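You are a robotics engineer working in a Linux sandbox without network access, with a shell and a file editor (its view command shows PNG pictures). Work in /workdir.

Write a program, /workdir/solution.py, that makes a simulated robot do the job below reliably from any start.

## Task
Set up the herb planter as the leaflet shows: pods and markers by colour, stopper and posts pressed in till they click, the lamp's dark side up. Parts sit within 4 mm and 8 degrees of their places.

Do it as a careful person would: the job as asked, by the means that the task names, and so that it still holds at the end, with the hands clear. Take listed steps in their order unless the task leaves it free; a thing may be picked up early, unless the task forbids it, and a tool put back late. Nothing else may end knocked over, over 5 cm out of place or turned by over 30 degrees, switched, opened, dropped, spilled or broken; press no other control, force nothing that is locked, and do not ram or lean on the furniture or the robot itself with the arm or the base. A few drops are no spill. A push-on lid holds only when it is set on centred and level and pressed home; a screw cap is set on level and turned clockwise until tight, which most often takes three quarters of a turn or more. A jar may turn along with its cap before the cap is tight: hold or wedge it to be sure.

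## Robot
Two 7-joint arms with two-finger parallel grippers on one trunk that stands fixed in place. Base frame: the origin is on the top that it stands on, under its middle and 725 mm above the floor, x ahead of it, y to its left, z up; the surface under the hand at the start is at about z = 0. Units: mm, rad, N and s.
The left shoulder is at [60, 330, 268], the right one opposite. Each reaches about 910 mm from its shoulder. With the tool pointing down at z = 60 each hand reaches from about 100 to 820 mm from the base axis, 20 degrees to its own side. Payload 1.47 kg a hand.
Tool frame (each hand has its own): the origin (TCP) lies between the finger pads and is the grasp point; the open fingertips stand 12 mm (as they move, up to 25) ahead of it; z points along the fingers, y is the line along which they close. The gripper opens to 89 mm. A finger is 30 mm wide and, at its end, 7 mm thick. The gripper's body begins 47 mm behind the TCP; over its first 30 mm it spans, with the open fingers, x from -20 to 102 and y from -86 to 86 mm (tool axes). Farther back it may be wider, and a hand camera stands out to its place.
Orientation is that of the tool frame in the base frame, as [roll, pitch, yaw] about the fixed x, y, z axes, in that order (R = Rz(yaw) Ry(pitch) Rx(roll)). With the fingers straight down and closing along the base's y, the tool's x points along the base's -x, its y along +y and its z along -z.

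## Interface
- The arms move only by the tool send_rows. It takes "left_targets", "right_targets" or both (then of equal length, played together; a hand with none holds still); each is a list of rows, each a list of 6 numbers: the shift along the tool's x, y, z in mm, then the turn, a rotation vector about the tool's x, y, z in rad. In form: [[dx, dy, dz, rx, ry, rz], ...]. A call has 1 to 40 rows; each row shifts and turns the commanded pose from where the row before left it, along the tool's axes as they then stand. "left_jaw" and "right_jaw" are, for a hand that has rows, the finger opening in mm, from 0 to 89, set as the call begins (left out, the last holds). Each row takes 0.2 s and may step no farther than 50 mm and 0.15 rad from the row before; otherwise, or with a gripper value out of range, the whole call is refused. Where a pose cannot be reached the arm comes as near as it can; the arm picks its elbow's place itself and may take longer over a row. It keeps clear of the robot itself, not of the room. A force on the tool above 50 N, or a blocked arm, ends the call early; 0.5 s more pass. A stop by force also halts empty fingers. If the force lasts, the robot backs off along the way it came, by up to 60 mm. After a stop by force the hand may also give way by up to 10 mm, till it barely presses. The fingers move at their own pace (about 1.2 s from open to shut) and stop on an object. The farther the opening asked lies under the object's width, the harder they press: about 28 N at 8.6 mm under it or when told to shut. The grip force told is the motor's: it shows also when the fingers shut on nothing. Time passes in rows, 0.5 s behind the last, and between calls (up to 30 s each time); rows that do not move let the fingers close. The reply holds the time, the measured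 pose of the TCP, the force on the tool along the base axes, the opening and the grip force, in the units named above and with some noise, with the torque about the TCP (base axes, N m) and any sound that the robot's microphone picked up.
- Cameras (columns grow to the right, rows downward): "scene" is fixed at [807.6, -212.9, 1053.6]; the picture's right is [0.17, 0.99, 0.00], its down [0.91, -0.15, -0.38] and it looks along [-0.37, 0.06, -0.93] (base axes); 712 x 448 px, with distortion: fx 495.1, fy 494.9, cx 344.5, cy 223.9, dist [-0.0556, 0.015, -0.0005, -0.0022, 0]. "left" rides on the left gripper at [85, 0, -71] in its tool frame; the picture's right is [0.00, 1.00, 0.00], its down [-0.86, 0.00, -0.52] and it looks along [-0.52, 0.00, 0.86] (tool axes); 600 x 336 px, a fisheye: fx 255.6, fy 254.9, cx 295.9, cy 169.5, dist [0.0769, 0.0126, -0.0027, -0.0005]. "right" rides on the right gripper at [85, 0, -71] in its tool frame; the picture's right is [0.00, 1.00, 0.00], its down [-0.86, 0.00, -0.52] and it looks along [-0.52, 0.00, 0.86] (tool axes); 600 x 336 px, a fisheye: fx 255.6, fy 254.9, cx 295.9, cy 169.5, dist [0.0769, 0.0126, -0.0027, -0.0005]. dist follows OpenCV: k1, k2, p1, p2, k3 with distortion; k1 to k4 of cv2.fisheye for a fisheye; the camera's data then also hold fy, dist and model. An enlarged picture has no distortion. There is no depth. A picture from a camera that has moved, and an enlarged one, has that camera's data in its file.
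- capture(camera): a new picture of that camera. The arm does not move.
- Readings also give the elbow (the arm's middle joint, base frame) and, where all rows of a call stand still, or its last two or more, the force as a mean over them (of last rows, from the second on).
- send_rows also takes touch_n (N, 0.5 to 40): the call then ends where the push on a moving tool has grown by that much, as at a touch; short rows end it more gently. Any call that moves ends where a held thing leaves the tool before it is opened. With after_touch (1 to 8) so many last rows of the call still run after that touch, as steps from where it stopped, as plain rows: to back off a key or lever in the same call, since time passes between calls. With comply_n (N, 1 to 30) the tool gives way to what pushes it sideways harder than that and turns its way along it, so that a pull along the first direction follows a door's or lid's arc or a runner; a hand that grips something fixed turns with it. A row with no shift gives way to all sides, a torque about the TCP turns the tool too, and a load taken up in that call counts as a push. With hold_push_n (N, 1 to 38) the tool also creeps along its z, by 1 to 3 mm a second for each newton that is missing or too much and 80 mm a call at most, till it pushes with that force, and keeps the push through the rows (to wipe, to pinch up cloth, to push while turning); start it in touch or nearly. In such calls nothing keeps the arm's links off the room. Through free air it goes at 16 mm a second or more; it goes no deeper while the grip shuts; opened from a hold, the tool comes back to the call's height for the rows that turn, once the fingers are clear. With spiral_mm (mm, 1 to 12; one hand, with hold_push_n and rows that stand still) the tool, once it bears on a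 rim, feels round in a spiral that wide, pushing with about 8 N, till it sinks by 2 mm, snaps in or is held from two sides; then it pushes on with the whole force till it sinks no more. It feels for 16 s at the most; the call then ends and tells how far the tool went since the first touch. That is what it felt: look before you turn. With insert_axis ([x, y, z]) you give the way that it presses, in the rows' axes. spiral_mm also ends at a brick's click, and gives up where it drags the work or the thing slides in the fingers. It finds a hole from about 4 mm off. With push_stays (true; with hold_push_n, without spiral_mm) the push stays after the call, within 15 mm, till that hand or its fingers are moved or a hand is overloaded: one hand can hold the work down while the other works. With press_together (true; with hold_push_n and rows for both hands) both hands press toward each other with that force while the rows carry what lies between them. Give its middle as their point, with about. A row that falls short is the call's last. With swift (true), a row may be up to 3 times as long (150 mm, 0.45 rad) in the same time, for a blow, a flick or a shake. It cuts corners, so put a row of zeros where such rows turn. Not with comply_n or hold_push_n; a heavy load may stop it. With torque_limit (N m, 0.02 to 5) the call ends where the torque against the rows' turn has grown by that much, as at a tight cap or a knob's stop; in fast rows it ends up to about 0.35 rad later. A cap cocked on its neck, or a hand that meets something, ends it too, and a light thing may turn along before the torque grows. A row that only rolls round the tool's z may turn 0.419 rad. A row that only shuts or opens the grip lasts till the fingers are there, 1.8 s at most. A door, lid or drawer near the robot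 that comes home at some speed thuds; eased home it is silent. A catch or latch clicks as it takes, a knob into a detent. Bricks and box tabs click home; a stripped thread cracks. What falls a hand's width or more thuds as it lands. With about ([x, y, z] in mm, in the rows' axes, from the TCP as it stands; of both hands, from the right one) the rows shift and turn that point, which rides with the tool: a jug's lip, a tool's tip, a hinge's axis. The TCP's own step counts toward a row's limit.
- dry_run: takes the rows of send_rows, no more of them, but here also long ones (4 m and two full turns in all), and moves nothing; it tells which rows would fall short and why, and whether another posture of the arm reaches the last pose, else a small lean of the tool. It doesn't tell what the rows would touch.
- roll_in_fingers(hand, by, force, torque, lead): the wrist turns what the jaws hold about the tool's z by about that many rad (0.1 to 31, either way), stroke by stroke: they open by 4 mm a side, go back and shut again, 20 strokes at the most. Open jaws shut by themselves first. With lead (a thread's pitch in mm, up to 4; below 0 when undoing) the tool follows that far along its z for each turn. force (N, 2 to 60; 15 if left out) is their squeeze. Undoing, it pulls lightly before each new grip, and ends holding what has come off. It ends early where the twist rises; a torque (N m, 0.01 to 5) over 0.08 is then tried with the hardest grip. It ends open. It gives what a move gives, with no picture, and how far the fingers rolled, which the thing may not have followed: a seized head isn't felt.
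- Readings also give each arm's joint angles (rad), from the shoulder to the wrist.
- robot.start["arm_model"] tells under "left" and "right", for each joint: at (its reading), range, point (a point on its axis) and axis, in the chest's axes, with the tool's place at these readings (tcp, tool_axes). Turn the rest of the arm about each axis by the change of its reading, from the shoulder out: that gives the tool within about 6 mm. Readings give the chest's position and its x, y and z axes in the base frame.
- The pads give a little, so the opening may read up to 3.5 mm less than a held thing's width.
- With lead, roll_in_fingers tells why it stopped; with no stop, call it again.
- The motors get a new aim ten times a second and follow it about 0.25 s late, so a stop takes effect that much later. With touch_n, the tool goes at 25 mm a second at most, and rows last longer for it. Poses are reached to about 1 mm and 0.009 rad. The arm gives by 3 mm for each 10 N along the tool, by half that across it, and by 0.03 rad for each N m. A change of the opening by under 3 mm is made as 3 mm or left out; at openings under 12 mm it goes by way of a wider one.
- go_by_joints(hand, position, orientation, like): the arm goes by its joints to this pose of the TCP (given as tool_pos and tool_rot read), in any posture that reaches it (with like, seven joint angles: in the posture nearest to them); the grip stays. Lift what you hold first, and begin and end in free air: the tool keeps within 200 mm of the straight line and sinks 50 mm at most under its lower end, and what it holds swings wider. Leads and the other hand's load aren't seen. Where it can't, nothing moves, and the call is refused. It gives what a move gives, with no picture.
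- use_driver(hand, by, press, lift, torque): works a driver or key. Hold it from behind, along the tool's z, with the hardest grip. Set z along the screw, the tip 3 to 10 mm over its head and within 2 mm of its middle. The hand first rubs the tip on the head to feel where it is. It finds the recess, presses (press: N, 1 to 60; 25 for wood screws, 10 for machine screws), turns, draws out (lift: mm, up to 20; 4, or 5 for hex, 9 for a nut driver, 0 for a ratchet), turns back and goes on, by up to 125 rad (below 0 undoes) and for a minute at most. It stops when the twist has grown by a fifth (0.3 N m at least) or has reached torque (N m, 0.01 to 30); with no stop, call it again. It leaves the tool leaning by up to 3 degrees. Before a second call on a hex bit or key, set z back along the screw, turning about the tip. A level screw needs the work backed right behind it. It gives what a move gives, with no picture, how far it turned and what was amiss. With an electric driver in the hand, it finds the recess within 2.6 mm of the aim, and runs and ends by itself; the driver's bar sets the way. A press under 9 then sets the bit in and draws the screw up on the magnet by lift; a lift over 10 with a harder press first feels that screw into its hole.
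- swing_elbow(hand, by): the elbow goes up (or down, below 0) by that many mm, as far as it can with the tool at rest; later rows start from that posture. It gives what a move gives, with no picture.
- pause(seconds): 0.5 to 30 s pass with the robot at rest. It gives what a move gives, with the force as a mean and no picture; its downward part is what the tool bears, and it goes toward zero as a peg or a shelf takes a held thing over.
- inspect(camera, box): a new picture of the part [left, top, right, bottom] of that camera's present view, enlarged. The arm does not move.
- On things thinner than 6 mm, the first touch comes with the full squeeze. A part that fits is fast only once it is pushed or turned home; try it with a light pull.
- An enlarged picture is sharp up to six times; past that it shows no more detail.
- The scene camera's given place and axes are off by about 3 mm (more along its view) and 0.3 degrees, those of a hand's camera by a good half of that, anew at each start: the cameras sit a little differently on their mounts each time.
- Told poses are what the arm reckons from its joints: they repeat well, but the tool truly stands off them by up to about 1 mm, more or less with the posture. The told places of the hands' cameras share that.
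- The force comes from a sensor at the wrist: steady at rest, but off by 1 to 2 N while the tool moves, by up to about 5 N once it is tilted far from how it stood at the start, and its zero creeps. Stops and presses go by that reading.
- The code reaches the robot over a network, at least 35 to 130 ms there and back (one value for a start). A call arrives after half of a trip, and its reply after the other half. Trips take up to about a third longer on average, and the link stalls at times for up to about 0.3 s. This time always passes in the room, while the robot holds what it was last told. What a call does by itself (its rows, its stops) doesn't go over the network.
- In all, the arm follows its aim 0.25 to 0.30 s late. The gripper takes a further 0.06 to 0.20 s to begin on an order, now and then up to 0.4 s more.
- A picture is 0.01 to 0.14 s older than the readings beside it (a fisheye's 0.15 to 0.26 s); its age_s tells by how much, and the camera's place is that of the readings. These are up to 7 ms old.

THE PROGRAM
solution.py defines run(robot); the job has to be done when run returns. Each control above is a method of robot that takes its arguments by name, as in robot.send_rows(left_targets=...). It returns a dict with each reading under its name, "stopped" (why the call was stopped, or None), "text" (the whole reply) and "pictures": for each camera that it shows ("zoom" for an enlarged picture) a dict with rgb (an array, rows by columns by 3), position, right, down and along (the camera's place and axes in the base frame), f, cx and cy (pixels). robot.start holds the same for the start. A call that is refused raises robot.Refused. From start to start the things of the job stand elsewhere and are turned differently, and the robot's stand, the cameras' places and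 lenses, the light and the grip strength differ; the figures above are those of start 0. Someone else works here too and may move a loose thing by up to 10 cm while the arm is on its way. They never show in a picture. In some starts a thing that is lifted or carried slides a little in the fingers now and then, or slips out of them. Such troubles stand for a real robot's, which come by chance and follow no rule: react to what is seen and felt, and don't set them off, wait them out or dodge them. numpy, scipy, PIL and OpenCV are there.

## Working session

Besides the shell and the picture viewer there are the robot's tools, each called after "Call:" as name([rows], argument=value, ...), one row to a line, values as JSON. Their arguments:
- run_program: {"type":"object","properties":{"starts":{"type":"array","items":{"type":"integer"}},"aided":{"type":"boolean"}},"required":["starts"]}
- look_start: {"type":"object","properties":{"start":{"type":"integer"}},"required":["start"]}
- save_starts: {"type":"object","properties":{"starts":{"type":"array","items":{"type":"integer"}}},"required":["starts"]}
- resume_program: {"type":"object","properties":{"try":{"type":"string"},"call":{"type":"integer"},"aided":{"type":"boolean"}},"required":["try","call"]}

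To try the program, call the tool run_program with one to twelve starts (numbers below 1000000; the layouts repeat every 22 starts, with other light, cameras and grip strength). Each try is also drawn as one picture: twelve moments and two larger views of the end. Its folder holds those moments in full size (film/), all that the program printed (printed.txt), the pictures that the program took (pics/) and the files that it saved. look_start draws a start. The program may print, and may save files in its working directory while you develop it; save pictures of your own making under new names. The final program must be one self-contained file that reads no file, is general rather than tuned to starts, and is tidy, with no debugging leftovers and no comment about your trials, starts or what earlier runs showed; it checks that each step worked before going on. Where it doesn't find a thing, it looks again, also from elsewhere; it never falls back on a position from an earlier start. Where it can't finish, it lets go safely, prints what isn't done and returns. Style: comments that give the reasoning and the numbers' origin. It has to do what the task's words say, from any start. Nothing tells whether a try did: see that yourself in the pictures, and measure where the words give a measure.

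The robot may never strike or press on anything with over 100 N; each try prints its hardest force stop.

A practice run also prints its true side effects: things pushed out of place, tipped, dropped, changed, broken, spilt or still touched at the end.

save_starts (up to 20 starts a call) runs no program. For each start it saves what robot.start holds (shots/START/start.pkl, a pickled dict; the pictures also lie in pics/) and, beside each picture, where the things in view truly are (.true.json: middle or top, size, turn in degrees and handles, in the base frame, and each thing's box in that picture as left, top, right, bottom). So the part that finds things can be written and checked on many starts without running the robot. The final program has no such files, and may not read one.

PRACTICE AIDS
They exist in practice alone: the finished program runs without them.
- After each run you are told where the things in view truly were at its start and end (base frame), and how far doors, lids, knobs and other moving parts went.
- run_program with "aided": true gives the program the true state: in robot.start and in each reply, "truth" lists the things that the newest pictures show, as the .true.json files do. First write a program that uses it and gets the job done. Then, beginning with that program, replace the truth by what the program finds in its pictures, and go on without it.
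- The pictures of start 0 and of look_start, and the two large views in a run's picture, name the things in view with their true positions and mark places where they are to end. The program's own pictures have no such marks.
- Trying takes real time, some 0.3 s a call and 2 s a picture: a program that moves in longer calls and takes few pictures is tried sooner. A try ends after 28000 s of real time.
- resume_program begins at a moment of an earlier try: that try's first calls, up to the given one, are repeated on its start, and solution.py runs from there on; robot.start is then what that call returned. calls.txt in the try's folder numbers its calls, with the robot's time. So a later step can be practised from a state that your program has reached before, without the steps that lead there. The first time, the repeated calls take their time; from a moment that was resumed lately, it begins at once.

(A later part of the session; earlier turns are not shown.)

```bash
cd /workdir && cat src/g_job.py
```

```text
# ---------------------------------------------------------------------------------------- the job

ATTEMPTS = 9  # at each step


class Job:
    def __init__(self, robot):
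        self.robot = robot
        self.arms = [Arm(robot, side) for side in ("left", "right")]
        self.scene_error = np.eye(4)
        self.world = self.planner = None
        self.steps = []

    # ---- pictures

    def scene_view(self, frame):
        picture = self.robot.inspect(camera="scene", box=[int(v) for v in frame])["pictures"]["zoom"]
        return View(picture, self.scene_error, sum((arm.solids(arm.joints, arm.tool) for arm in self.arms), Solids()))

    def whole_scene(self):
        height, width = np.shape(self.robot.start["pictures"]["scene"]["rgb"])[:2]
        return self.scene_view([0, 0, width - 1, height - 1])

    def scene_tiles(self):
        """Overlapping views, each about 600 mm wide, of the table within the arms' reach."""
        plain = View(self.robot.start["pictures"]["scene"], np.eye(4), Solids())
        places = self.world.work_area()
        pixels = plain.pixels(places[plain.border(places) > 0])
        whole = np.array(plain.image.shape[1::-1]) - 1
        size = whole * min(1.0, 600 / plain.pixel_size(self.world.planter.middle) / whole[0])
        overlap = 0.17 * size[0]
        last = np.clip(pixels.max(0) - size, 0, whole - size)
        first = np.minimum(pixels.min(0), last)
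        counts = np.ceil((last - first) / (size - overlap)).astype(int) + 1
        corners = np.array(list(itertools.product(*map(np.linspace, first, last, counts))))
        return [self.scene_view([*corner, *(corner + size)]) for corner in corners
                if (np.abs(pixels - corner - size / 2) < (size - overlap) / 2).all(1).any()]

    def hand_view(self, arm, points, settled=False):
        """An enlarged picture of the points from the arm's camera."""
        if not settled:  # the picture is up to 0.26 s older than the pose told with it
            arm.read(self.robot.pause(seconds=0.6))
        lens = self.robot.start["pictures"][arm.side]
        local = apply(inverse(arm.tool @ arm.camera), points)
        off_axis = np.arctan2(norm(local[:, :2], axis=1), local[:, 2])[:, None]
        pixels = lens["f"] * off_axis * (1 + lens["dist"][0] * off_axis ** 2) * unit(local[:, :2])
        # Beyond 200 pixels from the middle the fisheye's picture is stretched too much when it is flattened.
        pixels = np.clip(pixels, -200, 200) + [lens["cx"], lens["cy"]]
        pixels = np.clip(pixels, 12, np.array(np.shape(lens["rgb"])[1::-1]) - 13)
        frame = [int(v) for v in (*(pixels.min(0) - 12), *(pixels.max(0) + 12))]
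        picture = self.robot.inspect(camera=arm.side, box=frame)["pictures"]["zoom"]
        return View(picture, arm.mount_error, gripper(round(arm.opening))[0].moved(arm.tool))

    def close_up(self, arm, thing, margin, settled=False):
        points = apply(thing.pose, thing.shape.points[::5])
        return self.hand_view(arm, np.vstack([points + shift for shift in radial(around(6), margin)]), settled)

    # ---- moving about

    def go(self, arm, goal, opening=None):
        """Takes the hand to `goal` on a free path, after the other arm has gone to its rest."""
        for other in self.arms:
            if other is not arm and goal is not arm.rest:
                self.park(other)
        route = self.planner.route(arm, goal, opening or 0)
        if route is None and goal is not arm.rest:  # there may be no room here for the hand to turn
            self.park(arm)
            route = self.planner.route(arm, goal, opening or 0)
        if route is None:
            log('noroute', arm.side, arm.joints, arm.aim[:3, 3], goal[:3, 3], goal[:3, 2], arm.posture(goal)); pickle.dump((arm.side, arm.aim, goal, opening), open(f'noroute{SPY.n}.pkl', 'wb')); log('nr', views=[self.whole_scene()])  #DEV
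            raise Trouble(f"no free path for the {arm.side} hand")
        arm.travel(*route, opening)

    def park(self, arm):
        if arm.aim is not arm.rest:
            self.go(arm, arm.rest)

    def view_from_near(self, thing, margin, preference=lambda sight: 0.0):
        """Takes a free hand to where it sees the thing well, and returns its view; None if there is no such place."""
        choice = self.planner.viewpoint(self.planner.free_arms(), thing, preference)
        if not choice.arm:
            return None
        with self.planner.trying(choice):
            self.go(choice.arm, choice.tool, WIDE)
        return self.close_up(choice.arm, thing, margin)

    def views_from_two_sides(self, part):
        """One picture cannot tell a part's height; two can, if they are taken some 45 degrees apart.

        Each of them should also show an end of a round part, or the face of a marker.
        """
        views, axis = [], part.pose[:3, 2 if part.kind.is_round else 1]

        def preference(sight):
            alike = sum(max(0.0, 0.8 - angle(sight, view.eye - part.middle)) for view in views)
            return 3 * alike + 3 * max(0.0, 0.45 - abs(sight @ axis))

        for _ in range(2):
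            views += filter(None, [self.view_from_near(part, 25, preference)])
        return views

    def slanting_views(self, part):
        """Two views of a part on the planter, at right angles to each other: any lean shows in one of them."""
        views = []

        def preference(sight):
            alike = sum(abs(np.cos(heading(sight) - heading(view.eye - part.middle))) for view in views)
            return 3 * max(0.0, 0.75 - angle(sight, Z)) + 1.5 * alike ** 2

        for _ in range(2):
            view = self.view_from_near(part, 25, preference)
            if view is None:
                raise Trouble(f"no view of the {part.kind.name}")
            views.append(view)
        arm = next(arm for arm in self.arms if arm.aim is not arm.rest)
        self.measure_planter(arm)
        return views

    # ---- finding things

    def survey(self):
        """Finds everything, reads the leaflet, and learns how the cameras truly sit."""
        for arm in self.arms:  # nothing is known yet, so the hands first rise above whatever may stand there
            arm.move(shifted(arm.aim, max(0.0, arm.rest[2, 3] - arm.aim[2, 3]) * Z), step=48)
            here, rest = Step(arm.aim, arm.joints), Step(arm.rest, arm.posture(arm.rest))
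            arm.travel([here], arm.across(here, rest), [rest])
        world = find_world(self.whole_scene())
        if world is None:
            raise Trouble("the planter is not to be seen")
        self.world, self.planner = world, Planner(world, self.arms)
        for arm in self.arms:
            arm.keep_shoulder_off(world.leaflet)
            self.calibrate_hand(arm)
            self.park(arm)
        whole, *tiles = scene = [self.whole_scene(), *self.scene_tiles()]
        self.scene_error, _ = calibrate(scene, world.planter.pose, Solids(), [3, 3, 5] + [0.005] * 3,
                                        [0.3] * 3 + [0.001] * 3)
        for thing in (world.board, world.leaflet):
            thing.pose = Fit(thing.shape, thing.pose, scene, world.planter.solids, STANDING, reach=14).pose
        world.search(tiles)
        log('survey', report(self), self.scene_error[:3, 3], views=scene)  #DEV
        self.sweep(whole.eye)
        herbs = read_leaflet(world.leaflet, whole)
        if herbs is None:
            panel = Thing(PATCH, world.leaflet.pose @ pose([105, 48, 0]))
            herbs = read_leaflet(world.leaflet, self.view_from_near(panel, 0) or whole)
        log('leaflet', herbs)  #DEV
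        if herbs is None:
            raise Trouble("the leaflet cannot be read")
        self.planner.unseen = Solids()
        self.steps = leaflet_steps(world.planter, herbs)

    def calibrate_hand(self, arm):
        """Seen with the wrist at three rolls, the planter stays in one place only if the camera's place is right."""
        world, rolls, views = self.world, (-1.4, 0.0, 1.4), []
        choice = self.planner.viewpoint([arm], world.planter, rolls=rolls)
        if choice.arm:
            for roll in rolls:
                self.go(arm, choice.tool @ spin(roll), WIDE)
                views.append(self.close_up(arm, world.planter, 10))
            rough = Fit(PLANTER, world.planter.pose, views, Solids(), STANDING, reach=14).pose
            mount_error, T = calibrate(views, rough, world.solids(world.planter), [1.7] * 3 + [0.003] * 3, STANDING)
            shares = [Fit(PLANTER, T, [view], Solids(), UNMOVED).share for view in views]
            log('calib', arm.side, mount_error[:3, 3], np.array(shares), vs_truth(Thing(PLANTER, T)))  #DEV
            if min(shares) < 0.35:
                raise Trouble("the planter is not where it was seen")
            arm.mount_error, world.planter.pose = mount_error, T

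    def look_again(self):
        """After trouble: finds out what the hands still hold and where everything is now."""
        for arm in self.arms:
            if arm.load and not self.still_holds(arm):
                self.note_loss(arm)
        for arm in self.arms:
            self.park(arm)
        whole, tiles = self.whole_scene(), self.scene_tiles()
        self.world.update(whole, tiles, [arm.load for arm in self.arms])
        log('again', report(self), views=[whole, *tiles])  #DEV
        self.sweep(whole.eye)

    def note_loss(self, arm):
        """A part that has left the fingers may be anywhere; if it was over its seat, it may well have fallen in."""
        world, part, arm.load = self.world, arm.load, None
        world.dropped.add(part.kind)
        world.forget(part)
        arm.move(backed(arm.aim, 30), GRIPS[part.kind][0] + WIDER_TO_RELEASE)
        seat = next(seat for seat in self.steps if not seat.part)
        if norm((part.middle - seat.pose[:3, 3])[:2]) > 25:
            return
        fallen = Thing(part.kind, seat.pose)
        world.parts.append(fallen)
        views = self.slanting_views(fallen)
        found = self.find_in(seat, fallen, views)
        log('fallen', found, vs_truth(found), views=views)  #DEV
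        if found.share > 0.66:  # the edges round an empty seat can account for half of a part's
            fallen.seat, seat.part = seat, fallen
            return
        world.parts.remove(fallen)
        if part.kind.is_squat:
            found = find_perched(part.kind, fallen.middle + 25 * Z, views, world.solids())
            log('perched', found, vs_truth(found), views=views)  #DEV
            world.parts += [found] * (found.share > LIKELY and world.plausible(found))

    def sweep(self, scene_eye):
        """Seeks missing parts with the hand cameras: first where they were last and where the scene camera is blind."""
        world = self.world
        places = world.work_area()
        places = places[world.solids().distances(places).min(0) > 5]
        urge = np.exp(np.minimum(world.board.margin(places), 0) / 100)  # how likely a part is to be at each place
        urge *= 1 + 10 * world.solids().hide(places, scene_eye)
        for part in world.vanished[-1:]:
            urge += 30 * np.exp(-norm((places - part.middle)[:, :2], axis=1) / 80)
        neighbours = norm(places[:, None] - places, axis=2) < 80
        for _ in range(14):
            if not any(map(world.missing, KIT)):
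                break
            best = np.argmax(neighbours @ urge)
            urge[neighbours[best]] *= 0.3
            view = self.view_from_near(Thing(PATCH, pose(places[best] * [1, 1, 0])), 40)
            if view:
                world.search([view])
                log('sweep', places[best], report(self), views=[view])  #DEV
                urge[(view.border(places) > 40) & ~(world.solids() + view.robot_solids).hide(places, view.eye)] *= 0.2

    def measure(self, part, views):
        """Updates a loose part's pose from hand views of where it was last seen."""
        world, kind, others = self.world, part.kind, self.world.solids(part)
        steps = np.arange(-30, 31, kind.grain)
        pixels = views[0].pixels(apply(part.pose, kind.spot) + np.array(list(itertools.product(steps, steps, [0]))))
        found = world.anyhow(kind, views, pixels, others)
        if len(views) > 1 and kind in world.dropped:  # it may have come to rest on anything
            anywhere = best_fit(kind, [(0, part.pose), (0, found.pose)], views, others, FREE)
            found = anywhere if anywhere.merit > found.merit + 0.1 * found.samples else found
        log('measure', kind.name, found, 'moved', found.middle - part.middle, vs_truth(found), views=views)  #DEV
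        if found.share < DOUBTFUL:
            world.forget(part)
            raise Trouble(f"the {kind.name} is no longer where it was")
        turned = found.pose[:3, 0] @ part.pose[:3, 0] < 0  # its outline is the same from both sides
        part.shape, part.pose = found.shape, found.pose @ spin(turned * np.pi)

    def measure_planter(self, arm):
        """The planter is light, and each part that goes in may shift it a little."""
        planter = self.world.planter
        views = [self.close_up(arm, planter, 5, settled=True)]
        found = Fit(PLANTER, planter.pose, views, self.world.solids(planter), UNMOVED)
        log('planter', found, found.middle - planter.middle, vs_truth(found), views=views)  #DEV
        if found.samples >= 20:
            if found.share < LIKELY:
                raise Trouble("the planter is no longer where it was")
            self.world.move_planter(found.pose)

    # ---- taking a part

    def fetch(self, seat):
        """Picks up a part for the seat. Returns the arm that has it and the seat to take it to."""
        world, studied = self.world, {}
        parts = [part for part in world.parts if part.kind is seat.kind and not part.seat]
        parts = [part for part in parts if norm((part.middle - seat.pose[:3, 3])[:2]) < 45] or parts  # in the way
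        if not parts:
            raise Trouble(f"no {seat.kind.name} is to be found")

        def needs_study(part):
            return part not in studied and (part.tilt > 0.02 or part.kind in world.dropped)

        part = easiest = min(parts, key=lambda part: part.tilt)
        for _ in range(7):
            if needs_study(part):
                studied[part] = self.views_from_two_sides(part)
                if studied[part]:
                    self.measure(part, studied[part])
            choice = self.planner.next_move(parts, seat)
            choice = choice if choice.arm else self.planner.make_room(easiest, seat)
            if not choice.arm:
                if easiest.shape is easiest.kind:
                    self.shove(easiest)
                raise Trouble(f"the {seat.kind.name} cannot be taken from where it was found")
            arm, (part, target, grip, opening) = choice.arm, choice.detail
            log('plan', arm.side, choice.cost, choice.tool[:3, 3], choice.tool[:3, 2], opening, 'direct' if target is seat else 'STAGE')  #DEV
            if needs_study(part):
                continue
            with self.planner.trying(choice):
                self.go(arm, backed(choice.tool, STAND_OFF), opening)
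                planned = Thing(part.shape, part.pose)
                self.measure(part, [self.close_up(arm, part, 25), *studied.get(part, [])])
                change = rotvec(part.pose[:3, :3] @ planned.pose[:3, :3].T)
                if part.kind.is_round:
                    change = swing(planned.pose[:3, 2], part.pose[:3, 2])
                if norm(part.middle - planned.middle) < 5 and norm(change) < 0.12:  # else the grasp is planned anew
                    self.grasp(arm, part, grip, pose(part.middle, turn(change)) @ shifted(choice.tool, -planned.middle))
                    break
        else:
            raise Trouble(f"the {seat.kind.name} does not stay in its place")
        if part.kind is seat.kind:
            return arm, target
        self.park(arm)  # it has only taken a neighbour out of the way
        return self.fetch(seat)

    def shove(self, part):
        """Pushes a part out of a gap with the shut fingers. It may turn or roll, so it has to be sought anew."""
        choice = self.planner.shove(part)
        log('shove', choice.cost, choice.detail)  #DEV
        if choice.arm:
            arm = choice.arm
            self.planner.failed.append(choice)  # should it be needed again, it has not worked
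            self.go(arm, shifted(choice.tool, STAND_OFF * Z), 0)
            arm.set_fingers(0)
            if not arm.move(choice.tool, touch_n=5)["stopped"]:
                arm.move(shifted(choice.tool, choice.detail), touch_n=5)
                part.pose = shifted(part.pose, arm.tool[:3, 3] - choice.tool[:3, 3])
                self.world.forget(part)
                arm.move(shifted(arm.aim, -6 * unit(choice.detail)))
            arm.move(shifted(arm.aim, STAND_OFF * Z), step=20)

    def grasp(self, arm, part, grip, tool):
        world, kind, width = self.world, part.kind, grip.width

        def give_up(reason):
            arm.move(backed(tool, STAND_OFF), step=20)
            raise Trouble(reason)

        arm.move(backed(tool, 45))
        if arm.move(tool, touch_n=7)["stopped"]:
            give_up(f"the fingers met something beside the {kind.name}")
        arm.settle(tool, [10 * Z])
        view = self.close_up(arm, part, 10)
        last_look = Fit(part.shape, part.pose, [view], world.solids(part), UNMOVED)
        log('last', last_look, last_look.middle - part.middle, views=[view])  #DEV
        if last_look.share < 0.25 and last_look.samples >= 24:
            give_up(f"the {kind.name} is not between the fingers")
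        arm.set_fingers(max(0, width - 12))  # 8.6 mm under its width give the full squeeze
        log('grip', arm.opening, arm.squeeze, arm.force)  #DEV
        if not -4.5 < arm.opening - width < 2:
            arm.set_fingers(width + WIDER_TO_RELEASE)
            give_up(f"the fingers did not close on the {kind.name}")
        shift = self.planner.way_out(part)
        arm.origin = self.planner.origin(part)
        if part.shape is not kind:
            world.empty_holders.append(arm.origin)
        # The pads centre the part and turn it square to themselves, which undoes some of the hand's error.
        error = inverse(arm.tool) @ tool
        error = pose(error[:3, 3] * [1, 0, 1], turn(rotvec(error[:3, :3]) * Y))
        arm.load, arm.load_pose, part.shape, arm.misses = part, error @ inverse(grip.tool), kind, []
        if shift.any():
            arm.move(shifted(tool, shift + 0.7 * Z), step=6)
        if arm.move(shifted(tool, shift + 35 * Z), step=12)["stopped"]:
            raise Trouble(f"the {kind.name} did not come up")

    def still_holds(self, arm):
        arm.read(self.robot.pause(seconds=0.6))
        return arm.squeeze > 8 and arm.opening > 1.5

    def measure_load(self, arm):
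        """Updates the pose of the part in the fingers, and tells whether it has slid."""
        part, kind = arm.load, arm.load.kind
        if not self.still_holds(arm):
            raise Trouble(f"the {kind.name} has slipped out")
        view = self.close_up(arm, part, 20, settled=True)
        found = find_in_fingers(kind, part.pose, backed(arm.tool, -12), view, was_pushed=bool(arm.misses))
        change = norm(apply(found.pose, kind.points) - apply(part.pose, kind.points), axis=1).max()
        log('load', found, 'change', change, 'was', vs_truth(part), 'now', vs_truth(found), views=[view])  #DEV
        part.pose, arm.load_pose = found.pose, inverse(arm.tool) @ found.pose
        return change > 4

    # ---- putting it in

    def carry(self, arm, wanted):
        """Brings the part over the wanted seat or, if it does not go in as it is held, over a free spot.

        Returns that seat and the part's pose in it at which to let go.
        """
        part, planner = arm.load, self.planner
        for _ in range(3):
            grip = Grip(inverse(arm.load_pose), round(arm.opening))
            seats = [wanted, *planner.stands(part), arm.origin, *planner.rests(part, arm.origin.pose[:3, :3])]
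            for seat in (seat for seat in seats if not seat.depth or arm.misses.count(seat.on) < 2):
                choice = planner.place(arm, grip, seat, planner.obstacles(arm))
                if choice.arm:
                    break
            else:
                raise Trouble(f"no way to put the {part.kind.name} down")
            with planner.trying(choice):
                self.go(arm, shifted(choice.tool, (seat.depth + OVER_SEAT - choice.detail[2, 3]) * Z))
            if not self.measure_load(arm):
                break
        return seat, choice.detail

    def insert(self, arm, seat, end):
        """Lowers the part into the seat by feel, till it has the pose `end` there, and lets go."""
        part, width = arm.load, round(arm.opening)

        def tool_at(height):
            return shifted(seat.pose @ end @ inverse(arm.load_pose), (height - end[2, 3]) * Z)

        def height():
            return part.pose[2, 3] - seat.pose[2, 3]

        def line_up(height):
            arm.move(tool_at(height), step=10)
            arm.settle(tool_at(height), apply(arm.load_pose, np.outer([-0.45, 0.45], part.kind.size * X)))

        def lower():
            """Down to where a sliding part is let go, else till it bears, even if it has risen in the fingers."""
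            way = (end[2, 3] or -18) - height()
            return arm.move(shifted(arm.aim, way * Z), step=3, touch_n=7 if seat.depth else 3)["stopped"]

        def caught():
            """A part that bears when it is over half way in is home, and has only slid in the fingers."""
            share = 0.3 if part.kind is DOME else 0.45  # but half way down, a dome meets the basket's rim
            return height() > max(share * seat.depth or 8, end[2, 3] + 2.5)

        on_planter = seat.on is self.world.planter
        if on_planter:
            self.measure_planter(arm)
        line_up(seat.depth + 5)
        bears = lower()
        log('down', end[2, 3], height(), bears is not None, arm.force, vs_truth(part))  #DEV
        if caught():  # it may only have grazed a rim
            bears = lower()
            log('again down', height(), bears is not None, arm.force)  #DEV
        for _ in range(1 + (part.kind is DOME)):  # a dome can catch twice, on the pod and on the basket
            if seat.depth and caught() and self.still_holds(arm):
                arm.feel_for_hole()
                log('spiral', height(), arm.force, (inverse(seat.pose) @ part.pose)[:3, 3])  #DEV
                if part.kind is DOME and not caught():  # let go off centre, it tips into the well
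                    line_up(4)
                bears = lower()
        missed = not (bears or end[2, 3]) or caught() and height() > seat.depth - 11  # from 11 mm on, the hole holds it
        try:
            if self.still_holds(arm):
                if on_planter:
                    self.measure_planter(arm)
                if missed:
                    raise Miss(f"the {part.kind.name} does not go in")
                if self.awaits_click(seat):
                    arm.press_till_click()
                    log('press', height(), arm.force, vs_truth(part))  #DEV
        except Trouble:
            arm.misses.append(seat.on)
            arm.move(tool_at(seat.depth + OVER_SEAT), step=10)
            raise
        arm.load, part.pose = None, seat.pose
        if on_planter:
            part.seat, seat.part = seat, part
        elif seat in self.world.empty_holders:
            self.world.empty_holders.remove(seat)
            part.shape = part.kind.with_holder
        else:
            self.planner.used_rests.append(seat.pose)
            if not part.kind.is_squat:  # without a holder it may fall over
                self.world.dropped.add(part.kind)
        arm.set_fingers(width + WIDER_TO_RELEASE)
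        arm.move(backed(arm.aim, STAND_OFF), step=20)

    def press(self, seat):
        """Presses on the part in the seat with shut fingers: till it clicks, or just lightly to free a jam.

        Tells whether its top was found as low as it should be.
        """
        choice = self.planner.press(seat)
        if not choice.arm:
            raise Trouble(f"no way to press the {seat.kind.name}")
        arm = choice.arm
        with self.planner.trying(choice):
            self.go(arm, shifted(choice.tool, (seat.depth + 10) * Z), 0)
            arm.set_fingers(0)
            arm.move(shifted(choice.tool, -3 * Z), step=3, touch_n=6)
            low_enough = apart(arm.tool, choice.tool) < 4
            if self.awaits_click(seat) and low_enough:
                arm.press_till_click()
                seat.full_presses += 1
            log('fingerpress', arm.tool[2, 3] - choice.tool[2, 3], arm.force)  #DEV
            arm.move(shifted(choice.tool, STAND_OFF * Z), step=20)
        return low_enough

    def awaits_click(self, seat):
        """A click can be told a call late, so all that was heard since the part was brought counts."""
        return seat.clicks and not any(arm.heard_click for arm in self.arms)

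    def find_in(self, seat, part, views):
        under = [other for other in self.world.parts if part.kind is DOME and norm(other.middle - part.middle) < 35]
        return find_in_seat(part.kind, seat.pose, views, self.world.solids(part, *under))

    def sits_right(self, seat, views):
        """Whether the views show the part home, with a margin to the 4 mm and 8 degrees that are allowed."""
        part = seat.part
        found = self.find_in(seat, part, views)
        off = inverse(seat.pose) @ found.pose
        turned = angle(off[:3, 2], Z) if part.kind.is_round else norm(rotvec(off[:3, :3]))
        log('check', found, off[:3, 3], turned, vs_truth(Thing(part.kind, seat.pose)), views=views)  #DEV
        enough = DOUBTFUL if len(views) > 1 else 0.65  # from one side, a wrong pose can account for half of the edges
        right = found.share > enough and norm(off[:3, 3]) < 3.2 and turned < 0.1
        part.pose = seat.pose if right else found.pose
        return right

    def fill(self, seat):
        """Does one step of the leaflet, and checks it."""
        log('=====', seat.kind.name)  #DEV
        for _ in range(4):  # the part may have to be put down and taken anew on the way
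            if not seat.part:
                holding = [(arm, seat if arm.load.kind is seat.kind else arm.origin) for arm in self.arms if arm.load]
                arm, target = holding[0] if holding else self.fetch(seat)
                for listener in self.arms:
                    listener.heard_click = False
                self.insert(arm, *self.carry(arm, target))
                one_look_tells = seat.part and not self.awaits_click(seat) and seat.kind is not DOME  # it is too faint
                if one_look_tells and self.sits_right(seat, [self.close_up(arm, seat.part, 15)]):
                    return
        part = seat.part
        if not part:
            raise Trouble(f"the {seat.kind.name} cannot be held so that it goes in")
        right = self.sits_right(seat, self.slanting_views(part))
        if self.awaits_click(seat) or part.pose[2, 3] > seat.pose[2, 3] + 2:
            low_enough = self.press(seat)
            right = self.sits_right(seat, self.slanting_views(part)) and low_enough
        if seat.clicks and not self.awaits_click(seat):  # what has clicked is home; a pull would lift the planter
            part.pose = seat.pose
        elif not right:  # it is taken up again like any loose part
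            part.seat = seat.part = None
            self.world.dropped.add(part.kind)
            raise Trouble(f"the {part.kind.name} does not sit right")
        elif self.awaits_click(seat):
            if seat.full_presses < 3:
                raise Trouble(f"the {part.kind.name} has not clicked")
            print(f"No click was heard from the {part.kind.name}, but it is home and takes the full push.")

    def withdraw(self):
        """Puts back what a hand still holds, and takes the hands away."""
        for arm in self.arms:
            if arm.load and self.still_holds(arm):
                self.insert(arm, *self.carry(arm, arm.origin))
            self.park(arm)

    def insist(self, step, *arguments):
        """Runs a step, after trouble again with a new look round; tells whether it came to its end."""
        unsure = False
        for _ in range(ATTEMPTS):
            try:
                if unsure and self.steps:
                    self.look_again()
                step(*arguments)
                return True
            except (Trouble, self.robot.Refused, ValueError) as trouble:  # the last: a view with nothing to fit
                print(f"Setback: {trouble}.")
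                unsure = not isinstance(trouble, Miss)
                if isinstance(trouble, ValueError): import traceback; log('CRASH', traceback.format_exc())  #DEV
                log('TROUBLE', trouble)  #DEV
        return False


def run(robot):
    job = Job(robot)
    if not job.insist(job.survey):
        print("Not done: all steps, as the things could not be made out.")
        return
    left = list(itertools.dropwhile(lambda seat: job.insist(job.fill, seat), job.steps))
    job.insist(job.withdraw)
    print(f"Not done: {', '.join(seat.kind.name for seat in left)}." if left else "The planter is set up.")
```

```bash
cd /workdir && cat src/f_planner.py
```

```text
# ---------------------------------------------------------------------------------------- planning

# Each part's width between the pads, and the points (x, z) on it at which it may be held, the best one
# first. The fingertips reach 10 mm past that point; the stopper's 20 leaves them 2 mm above the planter.
GRIPS = {BASKET: (44, [(0, 34), (0, 22), (9, 34), (-9, 34), (0, 10)]),
         DOME: (52, [(0, 24), (9, 24), (-9, 24), (0, 15)]),
         STOPPER: (30, [(0, 20), (0, 22), (0, 14)]), POST: (16, [(0, 100), (0, 65), (0, 45)]),
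         LAMP: (36, [(0, 6), (0, 13), (35, 9), (-35, 9), (80, 13), (-80, 13), (95, 13), (-95, 13)]),
         **dict.fromkeys(PODS.values(), (36, [(0, 40), (0, 24), (9, 40), (-9, 40), (0, 10)])),
         **dict.fromkeys(MARKERS.values(), (6, [(0, 72)]))}
FLAT_MARKER_HOLDS = [(32, 0, 66), (6, 0, 40), (6, 0, 12)]  # (width, x, z): by its plate's edges, or by its stem
PAST = 10.0
WIDER_TO_GRASP, WIDER_TO_RELEASE = (18, 9), 10  # the fingers open less where room is short
WIDE = 80  # so far apart, the fingers hide little from the hand camera
GOOD_ENOUGH = 3.6  # about the cost of a hand that leans by 45 degrees at both ends of a carry, in tight room
STAND_OFF = 75.0  # from so far back the hand camera sees a part whole, clear of the fingers
OVER_ALL = 235.0  # from this height a short part can be carried over the posts
OVER_SEAT = 25.0  # a held part is looked at when it is so far above what it goes into


class Seat:
    """Where a part is to go: a pose in the frame of the thing `on`.

    `depth` is the way from first contact to home. A part that `slides` may be let go once it is a third
    of the way in, as the fingers cannot follow it down; one that `clicks` has to be pressed.
    """

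    def __init__(self, kind, on, T, depth=0.0, slides=False, clicks=False):
        self.kind, self.on, self.local, self.depth, self.slides, self.clicks = kind, on, T, depth, slides, clicks
        self.part, self.full_presses = None, 0

    @property
    def pose(self):
        return self.on.pose @ self.local


def leaflet_steps(planter, herbs):
    """The seats in the leaflet's order. The planter's holes are 32 mm deep, the filler's 8 mm."""
    def seats(kinds, places, z, depth, **how):
        return [Seat(kind, planter, pose([*at, z]), depth, **how) for kind, at in zip(kinds, places)]

    return (seats([BASKET] * 3, WELLS, 28, 32, slides=True)
            + seats([PODS[herb] for herb in herbs], WELLS, 32, 40, slides=True)  # on the basket's floor
            + seats([DOME] * 3, WELLS, PLANTER_TOP, 20)
            + seats([MARKERS[herb] for herb in herbs], MARKER_HOLES, 28, 32)
            + seats([STOPPER], [FILLER], 52, 8, clicks=True)
            + seats([POST] * 2, POST_HOLES, 28, 32, clicks=True)
            + seats([LAMP], [np.mean(POST_HOLES, 0)], 148, 14))  # on the posts' shoulders


# A pose for one arm's tool, what it costs, and whatever else goes with it.
Choice = namedtuple("Choice", "cost arm tool detail")
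NO_CHOICE = Choice(np.inf, None, None, None)
Grip = namedtuple("Grip", "tool width")  # the tool's pose in the part's frame, and the width between the pads
Move = namedtuple("Move", "part seat grip opening")


def backed(T, distance):
    return shifted(T, -distance * T[:3, 2])


def lean_cost(lean):
    return 1.2 * lean ** 2 + 0.3 * lean


def like_turns(kind):
    """The turns about its z that leave a part as it was; a marker has its name on both sides."""
    return around(24 if kind.is_round else 2)


def grips(part):
    """Yields the ways to hold a part, each with its cost and the angle between the hand's axis and the part's."""
    kind, lying = part.kind, abs(part.pose[2, 2]) < 0.5
    flat = kind in MARKERS.values() and abs(part.pose[2, 1]) > 0.7
    holds = FLAT_MARKER_HOLDS if flat else [(GRIPS[kind][0], x, z) for x, z in GRIPS[kind][1]]
    leans = sorted(np.arange(-11, 13) * np.pi / 12, key=lambda lean: abs(abs(lean) - part.tilt / 2))
    floor = (kind.points @ part.pose[2, :3]).min() + 1.2
    for (rank, (width, x, z)), lean in itertools.product(enumerate(holds), leans):
        tool = backed(pose([x, 0, z], DOWN @ turn(lean * Y)), fingertip(width) - PAST)
        if part.tilt > 1:  # the hold moves up till the fingertips' corners clear what the part rests on
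            up = turn(-np.sign(lean) * part.tilt * Y) @ Z
            corners = apply(tool, [[side, 0, fingertip(width)] for side in (-16, 16)])
            tool = shifted(tool, max(0.0, floor - (corners @ up).min()) * up)
        yield Grip(spin(flat * np.pi / 2) @ tool, width), 0.4 * min(rank, 1) + 0.05 * rank, abs(lean)
    if lying and kind.size[2] <= 80:  # by its ends it cannot be stood up, but it can be taken out of a gap
        width = round(kind.size[2])
        tool = backed(pose(kind.middle, turn(np.pi / 2 * X)), fingertip(width) - min(5, kind.size[1] / 2 - 1.2))
        for a in around(2):
            yield Grip(tool @ spin(a), width), 0.6, np.pi / 2


def cheapest(choices, extra_cost, bound=np.inf):
    """The best choice under `bound`. `extra_cost` is slow, so it is asked only where it can matter."""
    best = NO_CHOICE
    for choice in sorted(choices, key=lambda choice: choice.cost):
        if choice.cost >= min(bound, best.cost - 0.03):
            break
        cost = choice.cost + extra_cost(choice)
        if cost < min(bound, best.cost):
            best = choice._replace(cost=cost)
    return best


class Planner:
    """Chooses grasps, viewpoints and paths that are in reach and clear of everything known."""

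    def __init__(self, world, arms):
        self.world, self.arms = world, arms
        self.failed = []  # choices that did not work out
        self.used_rests = []  # poses in which parts were put down; a second time would help no more than the first
        self.unseen = box((-1500, 1500), (-1500, 1500), (0, 150))  # till all parts are found: a post's height

    @contextmanager
    def trying(self, choice):
        """A choice that ends in trouble is remembered, so that another one is tried next time."""
        self.failed.append(choice)
        yield
        self.failed.pop()

    def free_arms(self):
        return [arm for arm in self.arms if not arm.load]

    def ground(self):
        return TABLE + self.world.board.solids

    def obstacles(self, arm, *without):
        other = next(other for other in self.arms if other is not arm)
        return self.world.solids(arm.load, *without) + self.unseen + arm.column + other.resting_solids

    def choice(self, arm, T, cost=0.0, detail=None):
        """Costs a tool pose: best is an upright hand, the wrist's roll near its middle, the arm half bent."""
        wrist = T[:3, 3] - WRIST * T[:3, 2] - arm.shoulder
        if T[2, 2] > -0.1 or norm(wrist) > 770:
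            return NO_CHOICE
        lean = np.arccos(min(1.0, -T[2, 2]))
        roll = wrap(heading(wrist) - heading(T[:2, 0] + [-T[1, 1], T[0, 1]]))
        stretch = max(0.0, norm(wrist) - 540, 300 - norm(wrist[:2])) / 100
        repeats = sum(old.arm is arm and apart(old.tool, T) < 25 and np.abs(old.tool - T)[:3, :3].max() < 0.3
                      for old in self.failed)
        return Choice(cost + lean_cost(lean) + 0.01 * roll ** 4 + 0.2 * stretch ** 2 + 2 * repeats,
                      arm, T, detail)

    def strain(self, arm, poses, opening, obstacles):
        """The added cost of tight room at these poses; infinite if the hand would touch or cannot get there."""
        room, points = 15.0, gripper(opening)[1]
        leeway = 2.0 * (points[:, 2:] > 0) * Z  # only the fingertips may come close to what is beneath them
        if any(self.ground().clearance(apply(T, points) + leeway, 5) < 2.3 for T in poses[:2]):
            return np.inf
        for T in poses:
            room = obstacles.clearance(apply(T, points) + leeway, room)
            if room < 2.5:
                return np.inf
        top = shifted(poses[-1], max(0.0, OVER_ALL - poses[-1][2, 3]) * Z)
        solids, cramped = obstacles + self.ground(), False
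        for T in (*poses[:3], top):
            joints = arm.posture(T)
            if joints is None or not self.links_clear(arm, joints, solids, 5):
                return np.inf
            cramped = cramped or not self.links_clear(arm, joints, solids, 14)  # so close only if nothing else will do
        return 1.5 * (1 - room / 15) ** 2 + 4 * cramped

    def links_clear(self, arm, joints, solids, margin):
        links = arm.links(joints)
        elbow, wrist = links[4:5], links[11:14]
        # No camera watches the room behind the robot: the elbow may enter it only a little, the wrist not at all.
        if joints[1] < -0.65 + 0.008 * margin and not self.world.on_table(elbow, margin - 30).all():
            return False
        if not self.world.on_table(wrist[wrist[:, 0] < arm.shoulder[0] + 60 + margin], 100 + margin).all():
            return False
        solids = solids.only(norm(solids.poses[:, :2, 3] - arm.shoulder[:2], axis=1) > 1)  # not its own column
        return solids.clearance(links, 70) > 48 + margin

    def route(self, arm, goal, opening):
        """The lowest way up, across and down to `goal`. Across, it keeps 20 mm from all things; else 1 mm will do."""
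        points = gripper(round(max(opening, arm.opening)))[1]
        if arm.load:
            points = np.vstack([points, apply(arm.load_pose, arm.load.kind.points)])
        solids = self.obstacles(arm) + self.ground()

        def free_part(steps, margin, link_margin):
            for count, (A, B) in enumerate(zip(steps, steps[1:]), 1):
                swept = np.vstack([apply(T, points) for T in between(A.tool, B.tool, 20)])
                if solids.clearance(swept, 21) < margin or not self.links_clear(arm, B.joints, solids, link_margin):
                    return steps[:count]
            return steps

        def free_shaft(T, joints, link_margin):
            """Rising out of a holder, a part is at first within that holder's solid."""
            room = solids.clearance(apply(T, points))
            return free_part(arm.shaft(T, joints), min(1.0, room - 1) if room > -2 else -40, link_margin)

        up = free_shaft(arm.aim, arm.joints, 0 if self.links_clear(arm, arm.joints, solids, 0) else -40)
        down = free_shaft(goal, arm.posture(goal), 0)
        for floor in sorted(step.tool[2, 3] for step in up + down)[1:] if down else ():
            rise, descent = ([step for step in shaft if step.tool[2, 3] <= floor] or shaft[:1] for shaft in (up, down))
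            across = arm.across(rise[-1], descent[-1])
            if len(free_part(rise[-1:] + across, 20, 5)) > len(across):
                return rise, across, descent[::-1]
        return None

    def viewpoint(self, arms, thing, preference=lambda sight: 0.0, rolls=(0.0,)):
        """A pose from which a hand camera sees the thing; `preference` costs the direction from it to the camera."""
        choices, points = [], apply(thing.pose, thing.kind.points)
        others = self.world.solids(thing)
        for arm, distance, lean, yaw in itertools.product(arms, (125, 170, 230), (-0.45, 0, 0.3, 0.6, 0.9), around(12)):
            outward = unit((thing.middle - arm.shoulder) * [1, 1, 0])
            T = backed(pose(thing.middle, turn(lean * np.cross(outward, Z)) @ turn(yaw * Z) @ DOWN), distance)
            eye = apply(T, arm.camera[:3, 3])
            cost = distance / 300 + 0.3 * (arm.aim is arm.rest) + preference(unit(eye - thing.middle))
            choices.append(self.choice(arm, T, cost, eye))

        def extra_cost(choice):
            poses = [backed(choice.tool, -20) @ spin(roll) for roll in rolls]
            middle = choice.arm.posture(choice.tool)
            if middle is None or abs(middle[6]) + max(rolls) > 2.8:
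                return np.inf
            return (3 * others.hide(points, choice.detail).mean()
                    + self.strain(choice.arm, poses, WIDE, self.obstacles(choice.arm)))

        return cheapest(choices, extra_cost)

    def way_out(self, part):
        """The sideways shift, if any, after which the part can rise freely (it may stand partly under the lamp)."""
        if not part.kind.is_squat and part.tilt < 0.5:  # it stands in a holder, which would drag the board along
            return 0 * X
        points = apply(part.pose, part.kind.points)
        others = self.world.solids(part).near(part.middle, 200)
        least = np.minimum(others.distances(points).min(1) - 1.5, 2.0)
        for shift in [0 * X, *radial(around(12), 10), *radial(around(12), 20), *radial(around(12), 40)]:
            steps = [shift / 2, shift] + [shift + z * Z for z in (8, 16, 28, 42, 60)]
            if (others.distances(np.vstack([points + step for step in steps])).min(1) > least).all():
                return shift
        return 0 * X

    def pick(self, arm, part, grip, shift, obstacles, bound):
        """The best turn of a grip about the part's axis; its detail is how far to open the fingers."""
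        level = heading(part.pose[2, :2]) if part.kind.is_round else 0.0  # at this turn the fingers close level
        choices = [self.choice(arm, part.pose @ spin(level + a) @ grip.tool) for a in like_turns(part.kind)]
        choices = [choice._replace(cost=choice.cost + 0.5 * i, detail=grip.width + wider)
                   for choice in choices for i, wider in enumerate(WIDER_TO_GRASP)]

        def extra_cost(choice):
            advance = fingertip(grip.width) - fingertip(choice.detail)
            poses = [backed(choice.tool, d) for d in (-advance, STAND_OFF, 45, 20)]
            poses += [shifted(choice.tool, shift + z * Z) for z in (0, 40, 100)]
            return self.strain(arm, poses, choice.detail, obstacles)

        return cheapest(choices, extra_cost, bound)

    def place(self, arm, grip, seat, obstacles, bound=np.inf):
        """The best tool pose for letting go at the seat; its detail is the part's pose there, in the seat's frame."""
        kind = seat.kind
        opening = grip.width + WIDER_TO_RELEASE
        early = max(0.0, seat.depth + 2.5 - apply(grip.tool, gripper(grip.width)[1])[:, 2].min()) * seat.slides
        if early > 0.67 * seat.depth:
            return NO_CHOICE
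        slides = (-POST_SLIDES / 2, -POST_SLIDES) * (kind is POST and seat.clicks)
        ends = [pose(early * Z, turn(a * Z)) for a in like_turns(kind)]
        choices = [self.choice(arm, seat.pose @ end @ grip.tool, early / 50, end) for end in ends]

        def extra_cost(choice):
            over = shifted(choice.tool, (seat.depth - early + OVER_SEAT) * Z)
            lowest = shifted(choice.tool, 4 * (not seat.depth) * Z)  # on a bare top the fingertips may touch first
            poses = [lowest, over, backed(choice.tool, STAND_OFF), backed(choice.tool, 25),
                     *[shifted(choice.tool, z * Z) for z in (*slides, 25)], shifted(over, 25 * Z)]
            return self.strain(arm, poses, opening, obstacles) / 2

        return cheapest(choices, extra_cost, bound)

    def press(self, seat):
        """The best tool pose at which the shut fingertips bear on the top of the part in the seat."""
        aside = 8.0 * (seat.kind is BASKET)  # so that they meet its rim
        top = apply(seat.pose, [0, 0, seat.kind.size[2]])
        poses = [pose(top, turn(yaw * Z) @ DOWN) @ pose([aside, 0, -fingertip(0)]) for yaw in around(24)]
        choices = [self.choice(arm, T, 0.3 * (arm.aim is arm.rest)) for arm in self.free_arms() for T in poses]
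        return cheapest(choices, lambda choice: self.strain(choice.arm, [choice.tool], 0,
                                                            self.obstacles(choice.arm, seat.part)))

    def shove(self, part):
        """A place behind the part for the shut fingers; its detail is a push that takes the part into the open."""
        others, points, choices = self.world.solids(part), apply(part.pose, part.kind.points) - part.middle, []
        for a, way in itertools.product(around(16), (50, 100, 170)):
            R = turn((heading(self.world.planter.pose[:, 0]) + a) * Z)  # so that two run along the planter
            track = part.middle + np.outer(np.linspace(0, way, 12), R[:, 0])
            if others.clearance(track, 30) < part.kind.size.min() / 2 - 3 or not self.world.on_table(track, 100)[-1]:
                continue
            cost = (80 - others.clearance(track[-1] + np.outer([20, 50, 80], Z), 80)) / 15 + way / 200
            behind = (points @ R[:, 0]).min() - 22  # half a finger's width, and some room
            for arm, aside, yaw in itertools.product(self.free_arms(), (0, -9, 9), around(4)):
                T = pose(part.middle + R @ [behind, aside, fingertip(0) - 1], R @ turn(yaw * Z) @ DOWN)
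                choices.append(self.choice(arm, T, cost + abs(aside) / 30, way * R[:, 0]))

        def extra_cost(choice):
            poses = [shifted(choice.tool, share * choice.detail + z * Z)
                     for z in (0, 50) for share in (0, 1, 0.2, 0.4, 0.6, 0.8)]
            return self.strain(choice.arm, poses, 0, self.obstacles(choice.arm, part)) / 2

        return cheapest(choices, extra_cost)

    def transfer(self, part, seats, bound=12.0, arms=None):
        """The best grasp of the part with which it can be put on one of the seats."""
        kind, best, shift = part.kind, NO_CHOICE, self.way_out(part)
        holder = kind.holder.moved(part.pose) if part.shape is not kind else Solids()
        obstacles = {arm: self.obstacles(arm, part) + holder for arm in self.arms}
        for (grip, cost, lean), arm in itertools.product(grips(part), arms or self.free_arms()):
            cost += 0.35 * (arm.aim is arm.rest)
            at_pick, at_seat = (lean_cost(abs(lean - angle(T[:3, 2], Z))) for T in (part.pose, seats[0].pose))
            if (cost + at_pick + at_seat >= bound
                    or kind.solids.clearance(apply(grip.tool, gripper(grip.width + 10)[1])) < 4):
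                continue
            pick = self.pick(arm, part, grip, shift, obstacles[arm], bound - cost - at_seat)
            for seat in seats if pick.arm else ():
                total = cost + pick.cost + self.place(arm, grip, seat, obstacles[arm], bound - cost - pick.cost).cost
                if total < bound:
                    best, bound = pick._replace(cost=total, detail=Move(part, seat, grip, pick.detail)), total - 0.03
        return best

    def free_spots(self, part):
        """Some roomy places on the board or the table, away from their edges; those near the planter first."""
        world = self.world
        spots = apply(world.board.pose, list(itertools.product(range(-560, 561, 20), range(-140, 241, 20), [0])))
        margin = world.board.margin(spots)
        spots[:, 2] = BOARD_TOP * (margin > 0)
        spots = spots[(np.abs(margin + 10) > part.kind.size.max() / 2 + 25) & world.on_table(spots, 75)]
        others = sum((arm.column for arm in self.arms), world.solids(part))
        room = others.distances(spots + 35 * Z).min(0) - part.kind.size.max() / 2
        worth = np.minimum(room, 70) - 0.1 * norm(spots - world.planter.middle, axis=1)
        for arm in self.arms:  # near a column, one arm is cramped and is in the other's way
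            worth -= 0.5 * np.maximum(0, 300 - norm((spots - arm.shoulder)[:, :2], axis=1))
        chosen = []
        for i in np.argsort(-worth):
            if room[i] > 18 and all(norm(spots[i] - spot) > 90 for spot in chosen):
                chosen.append(spots[i])
        return chosen[:8]

    def rests(self, part, R):
        """Seats on the free spots for the part turned by R."""
        low = (part.kind.points @ R[2]).min()
        board = self.world.board
        poses = [pose(spot - R @ part.kind.middle * [1, 1, 0] - low * Z, R) for spot in self.free_spots(part)]
        return [Seat(part.kind, board, inverse(board.pose) @ T) for T in poses
                if not any(np.allclose(T, used, atol=0.1) for used in self.used_rests)]

    def stands(self, part):
        """Seats other than on the planter where the part can be left upright."""
        if part.kind.is_squat:
            return self.rests(part, np.eye(3))
        return [seat for seat in self.world.empty_holders if np.array_equal(seat.kind.size, part.kind.size)
                and all(apart(other.pose, seat.pose) > 8 for other in self.world.parts)]

    def next_move(self, parts, seat):
        """A grasp that takes one of the parts to the seat, or to a place from which it can be taken there."""
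        direct = NO_CHOICE
        for part in sorted(parts, key=lambda part: part.tilt):
            direct = min(direct, self.transfer(part, [seat], min(direct.cost, 8)), key=lambda choice: choice.cost)
        for part in parts if direct.cost > GOOD_ENOUGH and seat.kind is not LAMP else ():
            standing = self.stands(part)
            lying = [self.rests(part, turn(a * Z) @ turn(np.pi / 2 * X))[:4] for a in around(6 if part.tilt > 1 else 0)]
            for rests, then in ((standing, [seat]), (list(itertools.chain(*zip(*lying))), [seat, *standing])):
                first = self.transfer(part, rests, min(direct.cost - 1, 8)) if rests else NO_CHOICE
                if first.arm and part.tilt > 2.2:  # from upside down, lying anyhow is a step ahead
                    return first
                for rest in [first.detail.seat] + rests if first.arm else ():
                    here, part.pose = part.pose, rest.pose
                    onward = self.transfer(part, then, min(direct.cost - 1, GOOD_ENOUGH))  # it has to be worth it
                    part.pose = here
                    move = self.transfer(part, [rest], first.cost + 1) if onward.arm else NO_CHOICE
                    if move.arm:
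                        return move
        return direct

    def origin(self, part):
        """A seat at the part's present place."""
        board, in_ring = self.world.board, part.shape is not part.kind and part.kind is not LAMP
        return Seat(part.kind, board, inverse(board.pose) @ part.pose, RING_TOP * in_ring)

    def make_room(self, part, seat):
        """A grasp of a neighbour in a holder, such that while one hand holds it aside the other can move the part."""
        choices, world = [NO_CHOICE], self.world
        neighbours = [other for other in world.parts if other.shape is not other.kind and other is not part
                      and other.solids.clearance(part.middle[None], 150) < 120]  # about the hand's half width
        for other, (arm, helper) in itertools.product(neighbours, itertools.permutations(self.free_arms(), 2)):
            origin = self.origin(other)
            world.parts.remove(other)
            world.empty_holders.append(origin)
            then = self.transfer(part, [seat], 7, [arm])
            world.empty_holders.pop()
            world.parts.append(other)
            if then.arm:
                lift = self.transfer(other, [origin], 7, [helper])
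                choices.append(lift._replace(cost=lift.cost + then.cost + 2 * (other.kind is LAMP)))
        return min(choices, key=lambda choice: choice.cost)
```

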